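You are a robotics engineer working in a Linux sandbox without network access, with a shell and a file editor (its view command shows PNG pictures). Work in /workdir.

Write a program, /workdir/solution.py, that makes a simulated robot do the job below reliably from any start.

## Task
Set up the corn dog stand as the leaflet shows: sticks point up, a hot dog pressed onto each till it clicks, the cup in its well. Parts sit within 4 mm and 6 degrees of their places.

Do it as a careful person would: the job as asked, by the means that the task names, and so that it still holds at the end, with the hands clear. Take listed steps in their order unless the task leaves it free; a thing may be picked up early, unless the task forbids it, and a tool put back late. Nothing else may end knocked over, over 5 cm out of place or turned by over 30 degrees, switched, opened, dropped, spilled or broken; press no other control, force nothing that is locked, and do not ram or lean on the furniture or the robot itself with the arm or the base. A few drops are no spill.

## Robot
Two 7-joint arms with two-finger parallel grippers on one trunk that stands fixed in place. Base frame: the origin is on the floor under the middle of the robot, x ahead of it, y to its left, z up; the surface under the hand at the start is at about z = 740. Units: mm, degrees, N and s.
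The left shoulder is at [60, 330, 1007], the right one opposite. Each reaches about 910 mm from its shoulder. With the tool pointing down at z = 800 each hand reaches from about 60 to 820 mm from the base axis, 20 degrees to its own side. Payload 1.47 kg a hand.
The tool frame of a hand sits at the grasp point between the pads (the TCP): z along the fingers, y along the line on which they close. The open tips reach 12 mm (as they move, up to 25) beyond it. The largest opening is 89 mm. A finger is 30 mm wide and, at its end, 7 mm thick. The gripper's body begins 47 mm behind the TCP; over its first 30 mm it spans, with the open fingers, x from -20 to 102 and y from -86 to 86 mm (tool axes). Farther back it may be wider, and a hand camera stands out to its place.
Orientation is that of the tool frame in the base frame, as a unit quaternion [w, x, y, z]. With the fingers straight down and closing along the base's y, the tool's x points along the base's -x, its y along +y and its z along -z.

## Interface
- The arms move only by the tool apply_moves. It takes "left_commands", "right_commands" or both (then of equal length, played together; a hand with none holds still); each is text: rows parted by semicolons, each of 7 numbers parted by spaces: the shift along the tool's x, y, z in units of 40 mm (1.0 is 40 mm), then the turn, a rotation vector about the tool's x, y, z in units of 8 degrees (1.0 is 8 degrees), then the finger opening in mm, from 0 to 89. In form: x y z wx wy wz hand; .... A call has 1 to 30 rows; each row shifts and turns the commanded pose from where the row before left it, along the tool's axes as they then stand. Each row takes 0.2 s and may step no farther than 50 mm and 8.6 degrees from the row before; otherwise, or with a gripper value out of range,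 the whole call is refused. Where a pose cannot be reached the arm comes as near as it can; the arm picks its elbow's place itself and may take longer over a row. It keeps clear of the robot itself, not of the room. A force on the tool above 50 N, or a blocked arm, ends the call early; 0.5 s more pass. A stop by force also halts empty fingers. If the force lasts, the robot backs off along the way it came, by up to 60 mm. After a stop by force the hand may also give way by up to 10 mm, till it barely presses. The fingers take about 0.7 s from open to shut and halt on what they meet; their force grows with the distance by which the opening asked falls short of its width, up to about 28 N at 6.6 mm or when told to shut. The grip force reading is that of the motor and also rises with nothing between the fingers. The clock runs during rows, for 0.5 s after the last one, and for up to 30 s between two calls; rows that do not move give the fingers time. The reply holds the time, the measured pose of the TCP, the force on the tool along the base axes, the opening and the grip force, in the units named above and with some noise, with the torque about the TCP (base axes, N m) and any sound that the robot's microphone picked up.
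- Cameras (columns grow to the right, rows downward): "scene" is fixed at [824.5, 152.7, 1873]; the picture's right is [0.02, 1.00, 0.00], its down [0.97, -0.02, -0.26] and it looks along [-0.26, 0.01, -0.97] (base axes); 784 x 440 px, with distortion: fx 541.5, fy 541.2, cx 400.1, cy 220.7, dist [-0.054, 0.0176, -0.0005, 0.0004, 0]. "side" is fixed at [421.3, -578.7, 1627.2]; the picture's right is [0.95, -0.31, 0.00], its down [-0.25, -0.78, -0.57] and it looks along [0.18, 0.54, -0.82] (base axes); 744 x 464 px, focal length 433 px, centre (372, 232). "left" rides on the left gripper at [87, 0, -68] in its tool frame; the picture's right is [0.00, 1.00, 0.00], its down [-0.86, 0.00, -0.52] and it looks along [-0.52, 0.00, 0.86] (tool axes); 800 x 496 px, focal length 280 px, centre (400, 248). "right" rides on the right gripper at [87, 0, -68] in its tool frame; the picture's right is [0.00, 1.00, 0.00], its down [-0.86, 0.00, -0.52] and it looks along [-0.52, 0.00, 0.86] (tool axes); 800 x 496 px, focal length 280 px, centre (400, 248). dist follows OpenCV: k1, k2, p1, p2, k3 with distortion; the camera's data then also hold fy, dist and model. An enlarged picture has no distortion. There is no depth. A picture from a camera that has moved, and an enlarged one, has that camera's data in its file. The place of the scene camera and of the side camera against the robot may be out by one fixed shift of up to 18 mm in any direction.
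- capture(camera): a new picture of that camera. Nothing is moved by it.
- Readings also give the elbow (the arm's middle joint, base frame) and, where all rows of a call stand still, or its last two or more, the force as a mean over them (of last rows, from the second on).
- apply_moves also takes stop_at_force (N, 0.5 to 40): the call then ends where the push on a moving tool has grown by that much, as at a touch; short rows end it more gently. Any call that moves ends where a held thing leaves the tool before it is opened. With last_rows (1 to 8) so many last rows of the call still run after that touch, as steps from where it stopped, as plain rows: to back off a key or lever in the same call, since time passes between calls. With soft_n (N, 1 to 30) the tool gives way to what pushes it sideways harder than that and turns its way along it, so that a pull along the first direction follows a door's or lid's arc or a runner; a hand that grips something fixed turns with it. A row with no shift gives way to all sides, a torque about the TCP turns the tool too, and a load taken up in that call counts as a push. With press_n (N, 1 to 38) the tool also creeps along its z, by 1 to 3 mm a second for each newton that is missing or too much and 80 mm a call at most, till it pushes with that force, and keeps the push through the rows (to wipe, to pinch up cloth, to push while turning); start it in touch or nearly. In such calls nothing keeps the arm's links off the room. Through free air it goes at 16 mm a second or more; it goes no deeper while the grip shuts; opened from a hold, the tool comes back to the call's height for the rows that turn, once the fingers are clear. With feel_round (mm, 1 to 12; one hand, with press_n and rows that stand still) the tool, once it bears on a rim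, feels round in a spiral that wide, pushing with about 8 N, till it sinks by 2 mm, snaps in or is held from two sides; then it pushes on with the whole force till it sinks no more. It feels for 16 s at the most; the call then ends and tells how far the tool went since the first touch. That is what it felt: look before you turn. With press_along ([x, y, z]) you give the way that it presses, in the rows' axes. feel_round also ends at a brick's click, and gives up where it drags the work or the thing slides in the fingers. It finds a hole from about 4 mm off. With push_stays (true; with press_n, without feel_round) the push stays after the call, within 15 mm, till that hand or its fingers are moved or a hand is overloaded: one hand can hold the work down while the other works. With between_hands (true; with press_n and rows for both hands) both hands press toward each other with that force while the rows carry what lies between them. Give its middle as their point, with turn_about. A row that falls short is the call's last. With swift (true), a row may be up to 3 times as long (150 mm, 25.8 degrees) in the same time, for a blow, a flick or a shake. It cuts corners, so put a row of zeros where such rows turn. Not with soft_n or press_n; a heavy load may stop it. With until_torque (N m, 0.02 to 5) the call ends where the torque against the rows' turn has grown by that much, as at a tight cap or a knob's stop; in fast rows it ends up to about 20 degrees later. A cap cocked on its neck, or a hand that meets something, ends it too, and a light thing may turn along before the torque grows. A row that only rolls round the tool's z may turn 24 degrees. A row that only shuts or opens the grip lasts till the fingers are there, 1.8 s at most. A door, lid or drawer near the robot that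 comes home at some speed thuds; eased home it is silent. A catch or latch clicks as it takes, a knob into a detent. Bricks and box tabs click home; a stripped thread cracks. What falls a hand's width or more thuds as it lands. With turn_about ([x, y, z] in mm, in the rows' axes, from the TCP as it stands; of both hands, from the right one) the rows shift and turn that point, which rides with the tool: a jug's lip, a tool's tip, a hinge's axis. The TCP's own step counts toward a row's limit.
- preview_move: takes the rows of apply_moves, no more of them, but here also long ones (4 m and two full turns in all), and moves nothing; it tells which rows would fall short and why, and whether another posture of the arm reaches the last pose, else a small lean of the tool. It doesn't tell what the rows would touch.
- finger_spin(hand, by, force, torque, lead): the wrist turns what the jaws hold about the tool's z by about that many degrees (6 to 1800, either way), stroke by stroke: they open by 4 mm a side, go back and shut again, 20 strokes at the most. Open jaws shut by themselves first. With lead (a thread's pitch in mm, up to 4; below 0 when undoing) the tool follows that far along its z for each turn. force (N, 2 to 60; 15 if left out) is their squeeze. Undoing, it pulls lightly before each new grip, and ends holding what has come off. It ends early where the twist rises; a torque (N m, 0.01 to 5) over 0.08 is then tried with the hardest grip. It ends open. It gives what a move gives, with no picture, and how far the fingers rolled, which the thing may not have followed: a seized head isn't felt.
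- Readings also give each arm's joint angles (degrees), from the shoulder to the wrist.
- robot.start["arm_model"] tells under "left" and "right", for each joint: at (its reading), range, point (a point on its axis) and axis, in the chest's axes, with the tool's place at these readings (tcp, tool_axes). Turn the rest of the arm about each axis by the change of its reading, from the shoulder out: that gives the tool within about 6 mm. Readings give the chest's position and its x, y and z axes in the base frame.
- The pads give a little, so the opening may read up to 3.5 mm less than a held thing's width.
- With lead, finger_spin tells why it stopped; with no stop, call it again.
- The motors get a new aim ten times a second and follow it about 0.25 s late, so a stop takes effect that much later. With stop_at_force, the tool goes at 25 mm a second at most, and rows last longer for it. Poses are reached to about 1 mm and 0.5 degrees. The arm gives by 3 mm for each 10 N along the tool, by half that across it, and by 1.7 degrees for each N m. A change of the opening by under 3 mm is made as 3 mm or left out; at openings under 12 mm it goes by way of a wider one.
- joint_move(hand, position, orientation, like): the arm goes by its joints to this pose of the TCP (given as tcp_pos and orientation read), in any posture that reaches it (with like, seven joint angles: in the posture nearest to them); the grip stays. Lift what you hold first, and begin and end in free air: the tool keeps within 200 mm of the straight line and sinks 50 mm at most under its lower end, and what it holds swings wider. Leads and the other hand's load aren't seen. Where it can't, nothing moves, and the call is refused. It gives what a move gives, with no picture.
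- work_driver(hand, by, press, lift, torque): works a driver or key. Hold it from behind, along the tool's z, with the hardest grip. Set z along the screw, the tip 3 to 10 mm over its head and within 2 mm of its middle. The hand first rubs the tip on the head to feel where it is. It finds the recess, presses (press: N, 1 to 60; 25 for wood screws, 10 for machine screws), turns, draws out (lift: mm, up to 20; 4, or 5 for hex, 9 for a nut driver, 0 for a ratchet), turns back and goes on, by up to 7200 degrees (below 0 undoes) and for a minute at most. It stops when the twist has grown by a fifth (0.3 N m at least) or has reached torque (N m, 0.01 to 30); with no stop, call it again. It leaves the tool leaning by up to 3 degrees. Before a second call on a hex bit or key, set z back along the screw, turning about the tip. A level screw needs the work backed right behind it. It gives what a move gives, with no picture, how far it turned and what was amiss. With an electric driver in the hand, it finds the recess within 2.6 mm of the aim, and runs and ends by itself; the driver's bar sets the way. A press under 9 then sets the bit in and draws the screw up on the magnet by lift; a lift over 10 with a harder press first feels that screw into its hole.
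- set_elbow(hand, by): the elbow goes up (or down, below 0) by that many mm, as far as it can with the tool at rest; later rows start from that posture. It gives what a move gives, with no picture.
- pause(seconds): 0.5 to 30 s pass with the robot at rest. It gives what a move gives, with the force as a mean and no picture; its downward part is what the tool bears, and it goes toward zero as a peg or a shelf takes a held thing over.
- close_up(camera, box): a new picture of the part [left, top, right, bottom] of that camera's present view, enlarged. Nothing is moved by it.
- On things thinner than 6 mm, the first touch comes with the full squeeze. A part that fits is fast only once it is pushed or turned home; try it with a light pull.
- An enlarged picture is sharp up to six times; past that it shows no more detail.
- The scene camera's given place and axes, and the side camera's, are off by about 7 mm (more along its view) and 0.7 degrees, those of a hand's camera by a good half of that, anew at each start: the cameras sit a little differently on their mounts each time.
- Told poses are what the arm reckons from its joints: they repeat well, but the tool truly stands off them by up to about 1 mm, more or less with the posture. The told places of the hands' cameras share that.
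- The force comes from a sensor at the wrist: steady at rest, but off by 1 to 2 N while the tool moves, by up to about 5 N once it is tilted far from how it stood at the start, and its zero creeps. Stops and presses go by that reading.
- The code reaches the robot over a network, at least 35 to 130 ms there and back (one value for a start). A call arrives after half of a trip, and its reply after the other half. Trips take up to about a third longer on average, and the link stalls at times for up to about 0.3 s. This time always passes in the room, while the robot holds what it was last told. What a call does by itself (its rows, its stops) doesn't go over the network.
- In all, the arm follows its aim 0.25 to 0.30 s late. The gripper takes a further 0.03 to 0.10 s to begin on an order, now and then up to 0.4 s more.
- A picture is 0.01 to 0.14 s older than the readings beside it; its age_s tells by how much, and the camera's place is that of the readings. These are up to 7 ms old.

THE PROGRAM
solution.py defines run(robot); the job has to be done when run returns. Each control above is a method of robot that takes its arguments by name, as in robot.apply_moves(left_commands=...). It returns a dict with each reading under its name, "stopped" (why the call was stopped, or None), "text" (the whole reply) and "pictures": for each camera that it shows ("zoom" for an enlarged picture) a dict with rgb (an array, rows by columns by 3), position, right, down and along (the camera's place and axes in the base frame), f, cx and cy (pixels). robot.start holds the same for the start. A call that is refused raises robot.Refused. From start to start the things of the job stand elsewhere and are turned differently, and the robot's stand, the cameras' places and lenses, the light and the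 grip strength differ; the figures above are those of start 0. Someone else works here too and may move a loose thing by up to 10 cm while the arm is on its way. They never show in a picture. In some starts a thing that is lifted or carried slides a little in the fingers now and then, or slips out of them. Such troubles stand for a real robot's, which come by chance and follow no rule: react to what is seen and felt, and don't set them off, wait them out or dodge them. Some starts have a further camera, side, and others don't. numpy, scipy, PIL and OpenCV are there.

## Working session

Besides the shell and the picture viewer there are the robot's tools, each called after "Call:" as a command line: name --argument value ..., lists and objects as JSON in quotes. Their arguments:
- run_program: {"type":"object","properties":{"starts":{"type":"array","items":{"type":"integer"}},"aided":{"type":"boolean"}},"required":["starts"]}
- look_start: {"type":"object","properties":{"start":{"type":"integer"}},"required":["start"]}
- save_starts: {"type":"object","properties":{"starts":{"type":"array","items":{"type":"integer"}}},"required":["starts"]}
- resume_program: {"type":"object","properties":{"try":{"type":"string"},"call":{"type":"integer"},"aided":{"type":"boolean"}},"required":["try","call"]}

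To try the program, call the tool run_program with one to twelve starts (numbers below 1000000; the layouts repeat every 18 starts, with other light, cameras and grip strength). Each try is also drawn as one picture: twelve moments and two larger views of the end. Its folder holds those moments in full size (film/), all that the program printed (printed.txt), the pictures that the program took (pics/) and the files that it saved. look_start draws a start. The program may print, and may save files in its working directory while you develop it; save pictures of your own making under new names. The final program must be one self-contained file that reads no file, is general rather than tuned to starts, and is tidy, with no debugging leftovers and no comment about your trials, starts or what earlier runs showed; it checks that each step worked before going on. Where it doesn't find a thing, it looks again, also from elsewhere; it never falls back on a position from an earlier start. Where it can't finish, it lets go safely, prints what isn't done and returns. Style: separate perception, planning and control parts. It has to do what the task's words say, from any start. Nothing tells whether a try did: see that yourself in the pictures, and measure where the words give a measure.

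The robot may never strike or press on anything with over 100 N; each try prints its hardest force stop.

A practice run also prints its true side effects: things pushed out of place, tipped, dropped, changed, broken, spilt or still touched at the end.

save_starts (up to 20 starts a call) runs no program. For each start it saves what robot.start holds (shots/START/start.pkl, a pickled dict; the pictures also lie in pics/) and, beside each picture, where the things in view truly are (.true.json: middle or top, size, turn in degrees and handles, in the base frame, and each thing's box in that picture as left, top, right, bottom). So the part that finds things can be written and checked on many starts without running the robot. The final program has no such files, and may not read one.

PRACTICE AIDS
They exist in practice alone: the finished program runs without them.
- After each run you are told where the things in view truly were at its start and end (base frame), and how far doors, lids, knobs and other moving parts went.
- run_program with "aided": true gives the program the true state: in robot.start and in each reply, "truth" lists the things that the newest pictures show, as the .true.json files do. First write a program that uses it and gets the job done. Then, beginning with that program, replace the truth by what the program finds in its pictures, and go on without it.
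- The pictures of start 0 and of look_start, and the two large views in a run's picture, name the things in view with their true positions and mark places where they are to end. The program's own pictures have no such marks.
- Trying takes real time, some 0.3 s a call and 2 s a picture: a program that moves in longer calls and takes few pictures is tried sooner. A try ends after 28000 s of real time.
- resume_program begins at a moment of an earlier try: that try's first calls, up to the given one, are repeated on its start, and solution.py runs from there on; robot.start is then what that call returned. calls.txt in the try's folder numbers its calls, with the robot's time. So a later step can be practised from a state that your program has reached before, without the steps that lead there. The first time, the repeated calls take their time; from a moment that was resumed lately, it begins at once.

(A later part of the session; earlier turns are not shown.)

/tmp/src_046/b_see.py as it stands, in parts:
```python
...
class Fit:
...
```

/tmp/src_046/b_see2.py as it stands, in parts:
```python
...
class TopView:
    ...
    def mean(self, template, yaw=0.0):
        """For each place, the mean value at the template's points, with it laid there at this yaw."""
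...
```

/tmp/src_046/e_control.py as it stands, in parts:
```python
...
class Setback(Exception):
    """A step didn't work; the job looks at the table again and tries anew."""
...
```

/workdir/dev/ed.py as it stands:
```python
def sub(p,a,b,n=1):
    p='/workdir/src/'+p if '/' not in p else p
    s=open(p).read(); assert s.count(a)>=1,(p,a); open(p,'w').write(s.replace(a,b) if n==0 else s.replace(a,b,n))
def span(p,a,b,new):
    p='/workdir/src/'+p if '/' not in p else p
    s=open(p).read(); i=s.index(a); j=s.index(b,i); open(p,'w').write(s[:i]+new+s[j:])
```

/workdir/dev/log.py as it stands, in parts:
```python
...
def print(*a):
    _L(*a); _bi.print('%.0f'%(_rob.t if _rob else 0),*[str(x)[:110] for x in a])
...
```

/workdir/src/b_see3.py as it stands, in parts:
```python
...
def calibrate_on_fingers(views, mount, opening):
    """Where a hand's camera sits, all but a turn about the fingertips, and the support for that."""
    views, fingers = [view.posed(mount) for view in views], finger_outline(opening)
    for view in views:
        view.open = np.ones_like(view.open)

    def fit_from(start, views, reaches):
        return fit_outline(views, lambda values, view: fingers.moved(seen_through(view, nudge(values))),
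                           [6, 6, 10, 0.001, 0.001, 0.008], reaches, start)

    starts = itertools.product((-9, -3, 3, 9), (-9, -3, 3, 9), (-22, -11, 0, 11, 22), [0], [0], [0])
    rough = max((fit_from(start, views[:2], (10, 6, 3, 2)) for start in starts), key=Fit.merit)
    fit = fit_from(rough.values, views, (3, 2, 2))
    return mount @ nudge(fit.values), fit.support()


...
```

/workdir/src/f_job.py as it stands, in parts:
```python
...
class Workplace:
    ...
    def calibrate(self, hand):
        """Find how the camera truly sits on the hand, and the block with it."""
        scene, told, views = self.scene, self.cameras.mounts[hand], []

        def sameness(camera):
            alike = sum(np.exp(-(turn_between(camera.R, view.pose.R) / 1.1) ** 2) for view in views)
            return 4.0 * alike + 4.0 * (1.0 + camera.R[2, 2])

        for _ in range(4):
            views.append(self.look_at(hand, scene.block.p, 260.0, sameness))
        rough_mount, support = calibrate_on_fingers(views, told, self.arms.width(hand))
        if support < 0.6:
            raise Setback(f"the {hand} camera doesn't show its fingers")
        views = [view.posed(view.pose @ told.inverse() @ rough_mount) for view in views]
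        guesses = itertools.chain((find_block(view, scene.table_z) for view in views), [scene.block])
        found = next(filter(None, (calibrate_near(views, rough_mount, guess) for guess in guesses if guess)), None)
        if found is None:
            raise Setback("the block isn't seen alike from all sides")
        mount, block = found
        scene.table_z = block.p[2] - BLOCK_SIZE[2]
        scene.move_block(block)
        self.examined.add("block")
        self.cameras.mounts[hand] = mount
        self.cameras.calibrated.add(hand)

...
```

```bash
cd /workdir; python - <<'E'
exec(open('dev/ed.py').read())
sub('src/b_see3.py','''    starts = itertools.product((-9, -3, 3, 9), (-9, -3, 3, 9), (-22, -11, 0, 11, 22), [0], [0], [0])
    rough = max((fit_from(start, views[:2], (10, 6, 3, 2)) for start in starts), key=Fit.merit)
''','''    starts = itertools.product(range(-12, 13, 4), range(-12, 13, 4), range(-24, 25, 8), [0], [0], [0])
    rough = max((fit_from(start, views[:2], (16, 10, 6, 3, 2)) for start in starts), key=Fit.merit)
''')
sub('src/f_job.py','if support < 0.6:\n            raise Setback(f"the {hand} camera','if support < 0.7:\n            raise Setback(f"the {hand} camera')
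E
cat /tmp/n3.py; grep -n "def nudge" -A50 src/d_plan2.py; grep -n "def dab" -A16 src/e_control.py; grep Straight runs/047_start159/printed.txt
```

```text
exec(open('/workdir/dev/rep.py').read())
import re
rows=[]
for run in sys.argv[1:]:
    L=open(f'runs/{run}/log.txt').read().split('\n'); pend=[]; 
    def after(i):
        for l in L[i:]:
            m=re.search(r'PIC (\d+)_',l)
            if m: 
                d=pickle.load(open(glob.glob(f'runs/{run}/{m.group(1)}_*.pkl')[0],'rb')); sc=unplain(d['scene']); sc['stand']={(KINDS[k],n):v for (k,n),v in sc['stand'].items()}
                w,x,y,z=d['last'][d['camera']+'_orientation'] if d['camera'] in HANDS else (1,0,0,0)
                return Scene(**sc),Rotation.from_quat([x,y,z,w]).as_matrix(),d['camera']
        return None,None,None
    for i,l in enumerate(L):
        if l.startswith('== NUDGE'):
            n,o=int(l.split()[2]),float(l.split()[3]); sc,R,h=after(i); b=sc.offset(HOT_DOG,n); back=-unit(b); way=unit(level(R[:,0])); way*=np.sign(way@back)
            sk=np.degrees(np.arctan2(np.cross(back,way)[2],back@way)); tl=np.degrees(np.arcsin(R[:,2]@way))
            mv=[x for x in L[i+1:i+10] if ' nudge<' in x or ' dab<' in x]; P=[np.array(x.split('[')[1].split(']')[0].split(),float) for x in mv[:2]]
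            pend.append((n,o,b,sk,tl,h,P[1]-P[0]))
        if l.startswith('stand') and pend:
            sc=after(i)[0]
            if sc is None: break
            for j,(n,o,b,sk,tl,h,d) in enumerate(pend):
                a=sc.offset(HOT_DOG,n); u=unit(b); rows.append((round(tl/15)*15,round(abs(sk)),run[-3:],h[0],o,np.linalg.norm(b),a@u,np.cross(u,a)[2]*(np.sign(sk) if abs(sk)>3 else 1),np.linalg.norm(a),len(pend)-j-1,-d@u))
            pend=[]
for r in sorted(rows): print('t%3d s%2d %s %s o%.1f %.1f -> al %4.1f side %4.1f |%.1f| later %d  rest %.1f'%r)
231:    def nudge(self, hand, hot_dog, goal, overshoot):
232-        """A stroke [near, behind, over] that tips a leaning hot dog's top so far past its goal.
233-
234-        The round top is led in the gap between the two fingers' edges. Where the neighbours leave
235-        no room to push against its lean, the stroke only makes it lean across the row.
236-        """
237-        obstacles, options, across = Obstacles(self.scene, without=[hot_dog]), [], self.scene.block.R[:, 1]
238-        top, upright = (part.at(HOT_DOG.length - HOT_DOG.radius) for part in (hot_dog, goal))
239-        back, reach = unit(level(upright - top)), np.sqrt(HOT_DOG.radius ** 2 - (self.FORK / 2) ** 2)
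240-        ways = [(3.0 * skew ** 2, turn(UP * skew) @ back, overshoot * back) for skew in np.radians(range(-24, 25, 8))]
241-        ways += [(5.0 - way @ back, way, 7.0 * way) for way in (across, -across) if way @ back > -0.3]
242-        for (cost, way, beyond), side, tilt in itertools.product(ways, (1, -1), np.radians([0, 15, -15, 30, -30])):
243-            axes, edges = (axes_from(np.sin(angle) * way - np.cos(angle) * UP, side * way)
244-                           for angle in (tilt, min(tilt, 0.0)))      # tips that lead touch with their corners
245-            corner = axes @ [side * 15.0, 0.0, finger_reach(self.FORK)]
246-            touch = Pose(top + edges @ [-side * reach, 0.0, 3.0] - corner, axes)
247-            slack = 1.6 * (tilt < 0.0)      # slanting edges lead the top less far than they go
248-            behind, over = touch.shifted(-3.0 * way), touch.shifted(level(upright - top) + beyond + slack * way)
249-            near = behind.shifted(-self.HOVER * edges[:, 2])
250-            room = obstacles.hand_clearance([*between(near, behind, 4), over], self.FORK).min()
251-            if room > -1.0:
252-                options.append((cost + 3.5 * abs(tilt) - 0.1 * min(room, 3.0), [near, behind, over], None))
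253-        return self.best_stroke(hand, options, obstacles)
254-
255-    def _directions(self, step=10):
256-        """Level ways for the fingers to face, so many degrees apart."""
257-        return [self.scene.block.R @ heading(yaw) for yaw in np.radians(np.arange(0, 360, step))]
258-
259-    def take_options(self, part, faced, lean, distances):
260-        """Ways to take a lying part, leaning toward the foot of faced: (cost, [hover, grasp, lifted], load)."""
261-        obstacles, itself, kind = Obstacles(self.scene, without=[part]), Obstacles.of_part(part), part.kind
262-        down = unit(part.axis * part.axis[2] - UP)
263-        side = np.cross(part.axis, down)
264-        tip = finger_reach(kind.opening)
265-        overlaps = np.array([13.5, 12.0, 10.5, 9.0, 7.5, 6.0] + [4.5, 3.0, 1.8] * bool(lean == 0))
266-        corner = 15.0 * np.sin(lean) - 3.5 * (np.sin(lean) + np.cos(lean) - 1)
267-        depths = tip - (overlaps - corner) / np.cos(lean)
268-        options = []
269-        for roll in np.radians([0, -8, 8, -16, 16, -24, 24, -32, 32, -40, 40]):
270-            approach = np.cos(roll) * down + np.sin(roll) * side
271-            for preference, distance in enumerate(distances):
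272-                poses = [grasp_pose(faced, approach, lean, distance, depth) for depth in depths]
273-                gaps = obstacles.hand_clearance(poses, kind.opening)
274-                fitting = np.flatnonzero((gaps >= np.minimum(2.4, 0.35 * overlaps)) & (depths < tip + 1))
275-                if not len(fitting):
276-                    continue
277-                grasp, overlap = poses[fitting[0]], overlaps[fitting[0]]
278-                if itself.hand_clearance([grasp], kind.opening)[0] < 2.0:
279-                    continue
280-                hover, lifted = grasp.shifted(-self.HOVER * approach), grasp.shifted(self.LIFT * UP)
281-                way_in = obstacles.hand_clearance(between(grasp, hover, 6), kind.opening)
76:    def dab(self, hand, point):
77-        """Go to this point close by, slowing down, and at once back again."""
78-        start = self.pose(hand)
79-        shares = np.diff([0.0, 0.4, 0.7, 0.9, 1.0, 1.0, 0.55, 0.1])
80-        self._rows(hand, np.outer(shares, [*start.to_local(point), 0.0, 0.0, 0.0]), stop_at_force=3.0)
81-        self.aim[hand] = self.pose(hand)
82-
83-    def push_till_click(self, hand, seat, forces):
84-        """From a touch, push down past the seat with each of these forces in turn till a click is heard."""
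85-        clicks = self.clicks
86-        for force in forces:
87-            depth = min(self.pose(hand).p[2], seat.p[2]) - self.GIVE * force
88-            went_on = self.move_to_height(hand, depth, step=2.0, stop_at=force)
89-            if self.clicks > clicks:
90-                return Push.CLICKED
91-            if went_on and self.readings[f"{hand}_force"][2] < 5.0:
92-                return Push.MET_NOTHING
477 Straightening: the hot dogs are 4.3, 4.8, 5.1, 5.2, 4.5, 4.5 mm off.
545 Straightening: the hot dogs are 4.0, 3.4, 1.1, 4.1, 2.1, 1.9 mm off.
575 Straightening: the hot dogs are 4.6, 3.8, 1.6, 4.0, 2.6, 2.3 mm off.
613 Straightening: the hot dogs are 5.1, 4.7, 1.9, 3.9, 3.1, 2.8 mm off.
649 Straightening: the hot dogs are 1.7, 4.5, 2.1, 3.2, 3.8, 3.5 mm off.
680 Straightening: the hot dogs are 1.9, 3.3, 2.6, 3.7, 4.3, 4.1 mm off.
721 Straightening: the hot dogs are 2.4, 3.9, 2.9, 2.8, 3.8, 4.2 mm off.
760 Straightening: the hot dogs are 1.5, 2.8, 3.5, 4.3, 3.1, 3.5 mm off.
783 Straightening: the hot dogs are 2.3, 3.1, 4.0, 2.3, 3.9, 4.4 mm off.
823 Straightening: the hot dogs are 2.8, 3.6, 2.0, 2.9, 3.3, 4.1 mm off.
845 Straightening: the hot dogs are 3.3, 4.2, 1.8, 3.9, 3.5, 3.5 mm off.
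876 Straightening: the hot dogs are 3.6, 4.1, 2.3, 1.4, 4.0, 3.3 mm off.
919 Straightening: the hot dogs are 4.2, 3.6, 2.3, 4.4, 4.0, 4.6 mm off.
969 Straightening: the hot dogs are 5.0, 3.9, 2.8, 3.9, 3.8, 4.0 mm off.
1026 Straightening: the hot dogs are 2.6, 4.3, 2.8, 2.7, 4.1, 3.6 mm off.
1059 Straightening: the hot dogs are 2.9, 3.8, 3.5, 3.0, 3.4, 4.5 mm off.
1083 Straightening: the hot dogs are 2.9, 4.0, 3.4, 3.0, 4.1, 3.3 mm off.
1179 Straightening: the hot dogs are 3.4, 1.9, 3.9, 3.8, 1.2, 3.6 mm off.
1205 Straightening: the hot dogs are 3.7, 2.1, 2.8, 3.9, 1.7, 3.5 mm off.
1226 Straightening: the hot dogs are 3.8, 1.7, 2.4, 2.0, 0.7, 4.7 mm off.
1248 Straightening: the hot dogs are 4.0, 2.1, 2.8, 2.1, 1.1, 1.6 mm off.
```

```bash
cd /workdir; OMP_NUM_THREADS=1 timeout 200 python /tmp/n3.py 047_start159 2>&1 | cut -c1-170 | tail -90
```

```text
t-30 s 0 159 r o3.3 4.0 -> al -4.6 side -0.7 |4.6| later 1  rest 1.6
t-30 s 1 159 l o2.8 3.9 -> al -2.7 side -0.6 |2.7| later 1  rest 1.7
t-30 s 1 159 r o2.8 4.5 -> al -1.8 side  0.5 |1.9| later 0  rest 1.1
t-30 s 1 159 r o3.3 4.7 -> al  0.5 side -1.5 |1.6| later 0  rest 1.8
t-30 s 7 159 l o2.8 4.1 -> al -2.6 side -2.4 |3.6| later 1  rest 0.7
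t-30 s 9 159 r o3.3 4.0 -> al  2.4 side  3.2 |4.0| later 0  rest 1.6
t-15 s 0 159 r o2.8 5.2 -> al  2.9 side  2.9 |4.1| later 2  rest 0.6
t-15 s 9 159 r o2.8 4.5 -> al -0.6 side -2.1 |2.1| later 1  rest 1.5
t-15 s 9 159 r o3.3 4.1 -> al -1.5 side -0.2 |1.5| later 0  rest 2.0
t-15 s24 159 r o3.3 4.1 -> al -3.9 side -0.7 |4.0| later 0  rest 1.1
t-15 s25 159 r o3.3 4.5 -> al -2.7 side -1.8 |3.3| later 1  rest 1.6
t  0 s 0 159 r o2.3 3.8 -> al  4.6 side -0.7 |4.7| later 1  rest 1.0
t  0 s 0 159 r o2.3 5.0 -> al -2.5 side  0.8 |2.6| later 3  rest 1.2
t  0 s 0 159 r o2.8 3.9 -> al -1.3 side  0.5 |1.4| later 0  rest 1.6
t  0 s 0 159 r o2.8 4.6 -> al  5.0 side  1.0 |5.1| later 2  rest 1.2
t  0 s 0 159 r o2.8 5.1 -> al -1.1 side -0.1 |1.1| later 3  rest 1.3
t  0 s 0 159 r o3.3 5.1 -> al -1.3 side -1.1 |1.7| later 2  rest 1.5
t  0 s 1 159 r o2.3 3.9 -> al -1.4 side -2.5 |2.8| later 0  rest 0.7
t  0 s 1 159 r o2.8 3.9 -> al -2.7 side -0.8 |2.8| later 2  rest 1.5
t  0 s 1 159 r o2.8 4.3 -> al  2.3 side  3.3 |4.0| later 5  rest 0.8
t  0 s 1 159 r o3.3 4.0 -> al -2.0 side -0.0 |2.0| later 1  rest 1.1
t  0 s 1 159 r o3.8 4.1 -> al -3.4 side -0.3 |3.4| later 0  rest 1.6
t  0 s 1 159 r o3.8 4.3 -> al -3.6 side -1.1 |3.8| later 1  rest 1.0
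t  0 s 8 159 r o2.3 4.0 -> al -1.4 side -1.4 |2.0| later 2  rest 1.3
t  0 s 8 159 r o2.3 4.2 -> al  3.2 side -2.5 |4.1| later 1  rest 0.6
t  0 s 8 159 r o2.8 4.2 -> al -4.8 side  1.1 |5.0| later 3  rest 1.5
t  0 s 8 159 r o2.8 4.7 -> al  4.4 side -0.9 |4.5| later 1  rest -0.1
t  0 s 8 159 r o3.3 3.9 -> al  3.3 side  2.7 |4.3| later 2  rest 1.2
t  0 s 8 159 r o3.3 4.3 -> al -2.3 side -0.3 |2.3| later 0  rest 1.1
t  0 s 8 159 r o3.8 3.7 -> al -2.3 side -1.5 |2.8| later 2  rest 1.1
t  0 s 8 159 r o3.8 3.9 -> al -2.0 side  2.7 |3.3| later 1  rest 1.3
t  0 s 9 159 r o3.3 4.4 -> al -2.9 side  2.6 |3.9| later 2  rest 0.4
t  0 s 9 159 r o3.8 3.8 -> al  2.2 side  2.2 |3.1| later 1  rest 0.4
t  0 s16 159 r o3.3 3.9 -> al  3.2 side  0.4 |3.2| later 0  rest 1.1
t  0 s17 159 r o2.3 3.9 -> al -1.9 side -0.4 |2.0| later 0  rest 0.6
t  0 s24 159 r o2.8 4.0 -> al  3.8 side  0.9 |3.9| later 0  rest 0.8
t  0 s24 159 r o2.8 4.8 -> al -3.4 side  0.5 |3.4| later 4  rest 0.7
t 15 s 0 159 r o3.3 4.4 -> al  4.0 side  0.9 |4.1| later 0  rest 0.9
t 15 s 0 159 r o3.8 4.1 -> al  3.1 side -1.5 |3.5| later 0  rest 1.8
t 15 s 1 159 r o2.8 4.2 -> al  3.4 side -0.5 |3.5| later 0  rest 1.2
t 15 s 8 159 r o3.8 4.0 -> al  2.5 side  2.7 |3.6| later 0  rest 1.8
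t 15 s 9 159 r o2.3 4.1 -> al  4.2 side  0.9 |4.2| later 0  rest 1.9
t 15 s 9 159 r o3.3 3.8 -> al  4.3 side  0.2 |4.3| later 0  rest 0.5
t 15 s 9 159 r o3.8 4.3 -> al  3.6 side  1.3 |3.8| later 1  rest 1.2
t 15 s17 159 r o3.8 4.5 -> al -3.1 side -1.1 |3.3| later 0  rest 1.2
t 15 s17 159 r o3.8 4.6 -> al  2.1 side  3.4 |4.0| later 0  rest 1.3
t 15 s25 159 r o3.8 4.0 -> al  0.6 side  3.8 |3.8| later 1  rest 1.0
```

```bash
cd /workdir; R=$(grep -l "== NUDGE" runs/*/log.txt | cut -d/ -f2); echo $R; OMP_NUM_THREADS=1 timeout 300 python /tmp/n3.py $(echo $R | tr ' ' '\n' | grep -E "^04[3-7]") > /tmp/n.txt 2>&1; wc -l /tmp/n.txt; grep -E "^t (15|30)" /tmp/n.txt | grep -v " 159 "; python - <<'E'
import re,numpy as np,collections
G=collections.defaultdict(list)
for l in open('/tmp/n.txt'):
    m=re.match(r't\s*(-?\d+) s\s*(\d+) (\S+) (\w) o(\S+) (\S+) -> al\s*(\S+) side\s*(\S+) \|(\S+)\| later (\d+)',l)
    if m: G[int(m[1]),int(m[2])>12].append([float(m[i]) for i in (5,7,8,9)])
for k in sorted(G):
    a=np.array(G[k]); print(k,len(a),'ok<3.6: %.2f  <3: %.2f back %.2f over %.2f mean %.1f'%((a[:,3]<3.6).mean(),(a[:,3]<3).mean(),((a[:,3]>=3.6)&(a[:,1]>0)).mean(),((a[:,3]>=3.6)&(a[:,1]<0)).mean(),a[:,3].mean()))
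E
```

```text
045_start126 045_start128 045_start130 047_start146 047_start148 047_start151 047_start153 047_start156 047_start159 047_start160
166 /tmp/n.txt
t 15 s 8 126 l o2.1 3.2 -> al -0.5 side -1.0 |1.1| later 0  rest 1.5
t 30 s25 130 r o2.1 3.1 -> al -1.7 side -0.5 |1.8| later 0  rest 1.0
(-30, False) 25 ok<3.6: 0.48  <3: 0.40 back 0.44 over 0.08 mean 3.2
(-30, True) 6 ok<3.6: 0.83  <3: 0.67 back 0.17 over 0.00 mean 2.4
(-15, False) 15 ok<3.6: 0.60  <3: 0.53 back 0.40 over 0.00 mean 3.1
(-15, True) 16 ok<3.6: 0.56  <3: 0.38 back 0.25 over 0.19 mean 3.2
(0, False) 71 ok<3.6: 0.79  <3: 0.54 back 0.15 over 0.06 mean 2.9
(0, True) 21 ok<3.6: 0.81  <3: 0.43 back 0.19 over 0.00 mean 2.9
(15, False) 8 ok<3.6: 0.38  <3: 0.12 back 0.62 over 0.00 mean 3.5
(15, True) 3 ok<3.6: 0.33  <3: 0.00 back 0.67 over 0.00 mean 3.7
(30, True) 1 ok<3.6: 1.00  <3: 1.00 back 0.00 over 0.00 mean 1.8
```

```bash
cd /workdir; python - <<'E'
exec(open('dev/ed.py').read())
sub('src/d_plan2.py','''slack = 1.6 * (tilt < 0.0)      # slanting edges lead the top less far than they go''','''slack = 1.6 * (tilt < 0.0) + 1.1 * (tilt > 0.0)      # slanting fingers lead the top less far than they go''')
E
./build.sh; awk 'length>120' solution.py | wc -l; grep -n -i -E "open\(|pickle|debug|TODO|truth|start[0-9]|trial|earlier|savefig|imwrite" solution.py; sed -n 1,40p solution.py; rm -rf __pycache__; diff /tmp/solution_046.py solution.py | head -120
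```

```text
2820 solution.py
0
538:    def pixels_at(trial):
539:        return np.vstack([view.project(outline_of(trial, view).points) for view in views])
2679:            trial = seated.shifted(ahead * direction + aside * np.cross(UP, direction))
2680:            touched = (arms.move(hand, trial.shifted((depth + 5.0) * UP), 5.0, stop_at=4.0)
2681:                       and not arms.move(hand, trial.shifted(-12.0 * UP), 2.5, stop_at=5.0))
"""Set up the corn dog stand: six sticks into the block, a hot dog onto each, the cup into its well.

Units are mm, N and radians unless a name says otherwise; places are in the robot's base frame.
The sticks have play in their holes, so hot dogs that lean too far are straightened before the cup goes in.
The file has five parts: geometry, perception, planning, control and the job itself.
"""
import contextlib
import copy
import enum
import itertools
from dataclasses import dataclass, field, replace

import cv2
import numpy as np
from scipy import ndimage
from scipy.optimize import least_squares
from scipy.spatial.transform import Rotation

# ======================================================================================
# Geometry: the parts' dimensions and small helpers
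# ======================================================================================

UP = np.array([0.0, 0.0, 1.0])
HANDS = ("left", "right")
NOMINAL_TABLE_Z = 740.0
ARM_ERROR = 0.8       # how far a hand may truly stand off its reading, along each axis

BLOCK_SIZE = (360.0, 100.0, 36.0)
HOLES = range(6)
HOLE_OFFSETS = -155.0 + 46.0 * np.array(HOLES)  # along the block, from its middle toward the well
HOLE_RADIUS, HOLE_DEPTH, CHAMFER = 3.5, 30.0, 2.0
HOT_DOG_RISE = 56.5                           # of a hot dog's foot over the block, once it has clicked
WELL_OFFSET, WELL_RADIUS, WELL_DEPTH = 137.0, 29.6, 24.0


@dataclass(frozen=True)
class Kind:
    """A kind of round part."""
    name: str
    radius: float
828,829c828,829
<     starts = itertools.product((-9, -3, 3, 9), (-9, -3, 3, 9), (-22, -11, 0, 11, 22), [0], [0], [0])
<     rough = max((fit_from(start, views[:2], (10, 6, 3, 2)) for start in starts), key=Fit.merit)
---
>     starts = itertools.product(range(-12, 13, 4), range(-12, 13, 4), range(-24, 25, 8), [0], [0], [0])
>     rough = max((fit_from(start, views[:2], (16, 10, 6, 3, 2)) for start in starts), key=Fit.merit)
956c956,957
<     return found, moved < 2.5 and min(fit.support(SIDES), fit.support(ENDS)) > 0.6
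---
>     most_moved, on_sides, on_ends = (9.0, 0.75, 0.45) if part.kind is CUP else (2.5, 0.6, 0.6)     # its rim is faint
>     return found, moved < most_moved and fit.support(SIDES) > on_sides and fit.support(ENDS) > on_ends
1574c1575
<         ways += [(4.0 - way @ back, way, 7.0 * way) for way in (across, -across) if way @ back > -0.3]
---
>         ways += [(5.0 - way @ back, way, 7.0 * way) for way in (across, -across) if way @ back > -0.3]
1580c1581,1582
<             behind, over = touch.shifted(-3.0 * way), touch.shifted(level(upright - top) + beyond)
---
>             slack = 1.6 * (tilt < 0.0) + 1.1 * (tilt > 0.0)      # slanting fingers lead the top less far than they go
>             behind, over = touch.shifted(-3.0 * way), touch.shifted(level(upright - top) + beyond + slack * way)
1584c1586
<                 options.append((cost + 2.0 * abs(tilt) - 0.1 * min(room, 3.0), [near, behind, over], None))
---
>                 options.append((cost + 3.5 * abs(tilt) - 0.1 * min(room, 3.0), [near, behind, over], None))
1982,1983c1984
< MOST_LEAN = 3.6       # a hot dog whose middle is seen farther off is straightened
< MOST_NUDGES = 45
---
> MOST_NUDGES = 90
2189c2190
<         if support < 0.6:
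---
>         if support < 0.7:
2425c2426
<         for _ in range(80):
---
>         for _ in range(40 + MOST_NUDGES):
2645,2648c2646,2655
<         """The other hand's view of the part that this one holds."""
<         across, helper = self.arms.pose(hand).R[:, 1], other_hand(hand)
<         view = self.look_at(helper, self.held(hand).at(50.0), 230.0,
<                             looking([oblique(way * across, 70) for way in (1, -1)]))
---
>         """The other hand's view of the part that this one holds, past the hot dogs on the stand."""
>         across, helper, target = self.arms.pose(hand).R[:, 1], other_hand(hand), self.held(hand).at(50.0)
>         row = Obstacles(Scene(loose=[part for part in self.scene.stand.values() if part.kind is HOT_DOG]))
>         sideways = looking([oblique(way * across, 70) for way in (1, -1)])
> 
>         def cost_of(camera):
>             line_of_sight = np.linspace(target, camera.p, 14)
>             return sideways(camera) + 8.0 * shortfall(row.distances(line_of_sight).min(), 28.0)
> 
>         view = self.look_at(helper, target, 230.0, cost_of)
2749c2756,2760
<         """Nudge the hot dogs that lean too far; False if there is none to nudge."""
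---
>         """Nudge the hot dogs that lean too far; False if there is none to nudge.
> 
>         Each nudge shakes the other hot dogs a little, so the margin that is asked for shrinks as nudges add up.
>         """
>         limit = TOLERANCE - np.interp(len(self.nudges), [12, 30], [0.4, 0.15])
2751c2762
<         due = [(number, lean) for number, lean in leans if np.linalg.norm(lean) > MOST_LEAN]
---
>         due = [(number, lean) for number, lean in leans if np.linalg.norm(lean) > limit]
2766,2767c2777,2778
<                 return np.clip(overshoot + (-0.6 if has_gone_over else 0.6), 2.7, 5.1)
<         return 3.3
---
>                 return np.clip(overshoot + (-0.5 if has_gone_over else 0.5), 2.3, 3.8)
>         return 2.8
```

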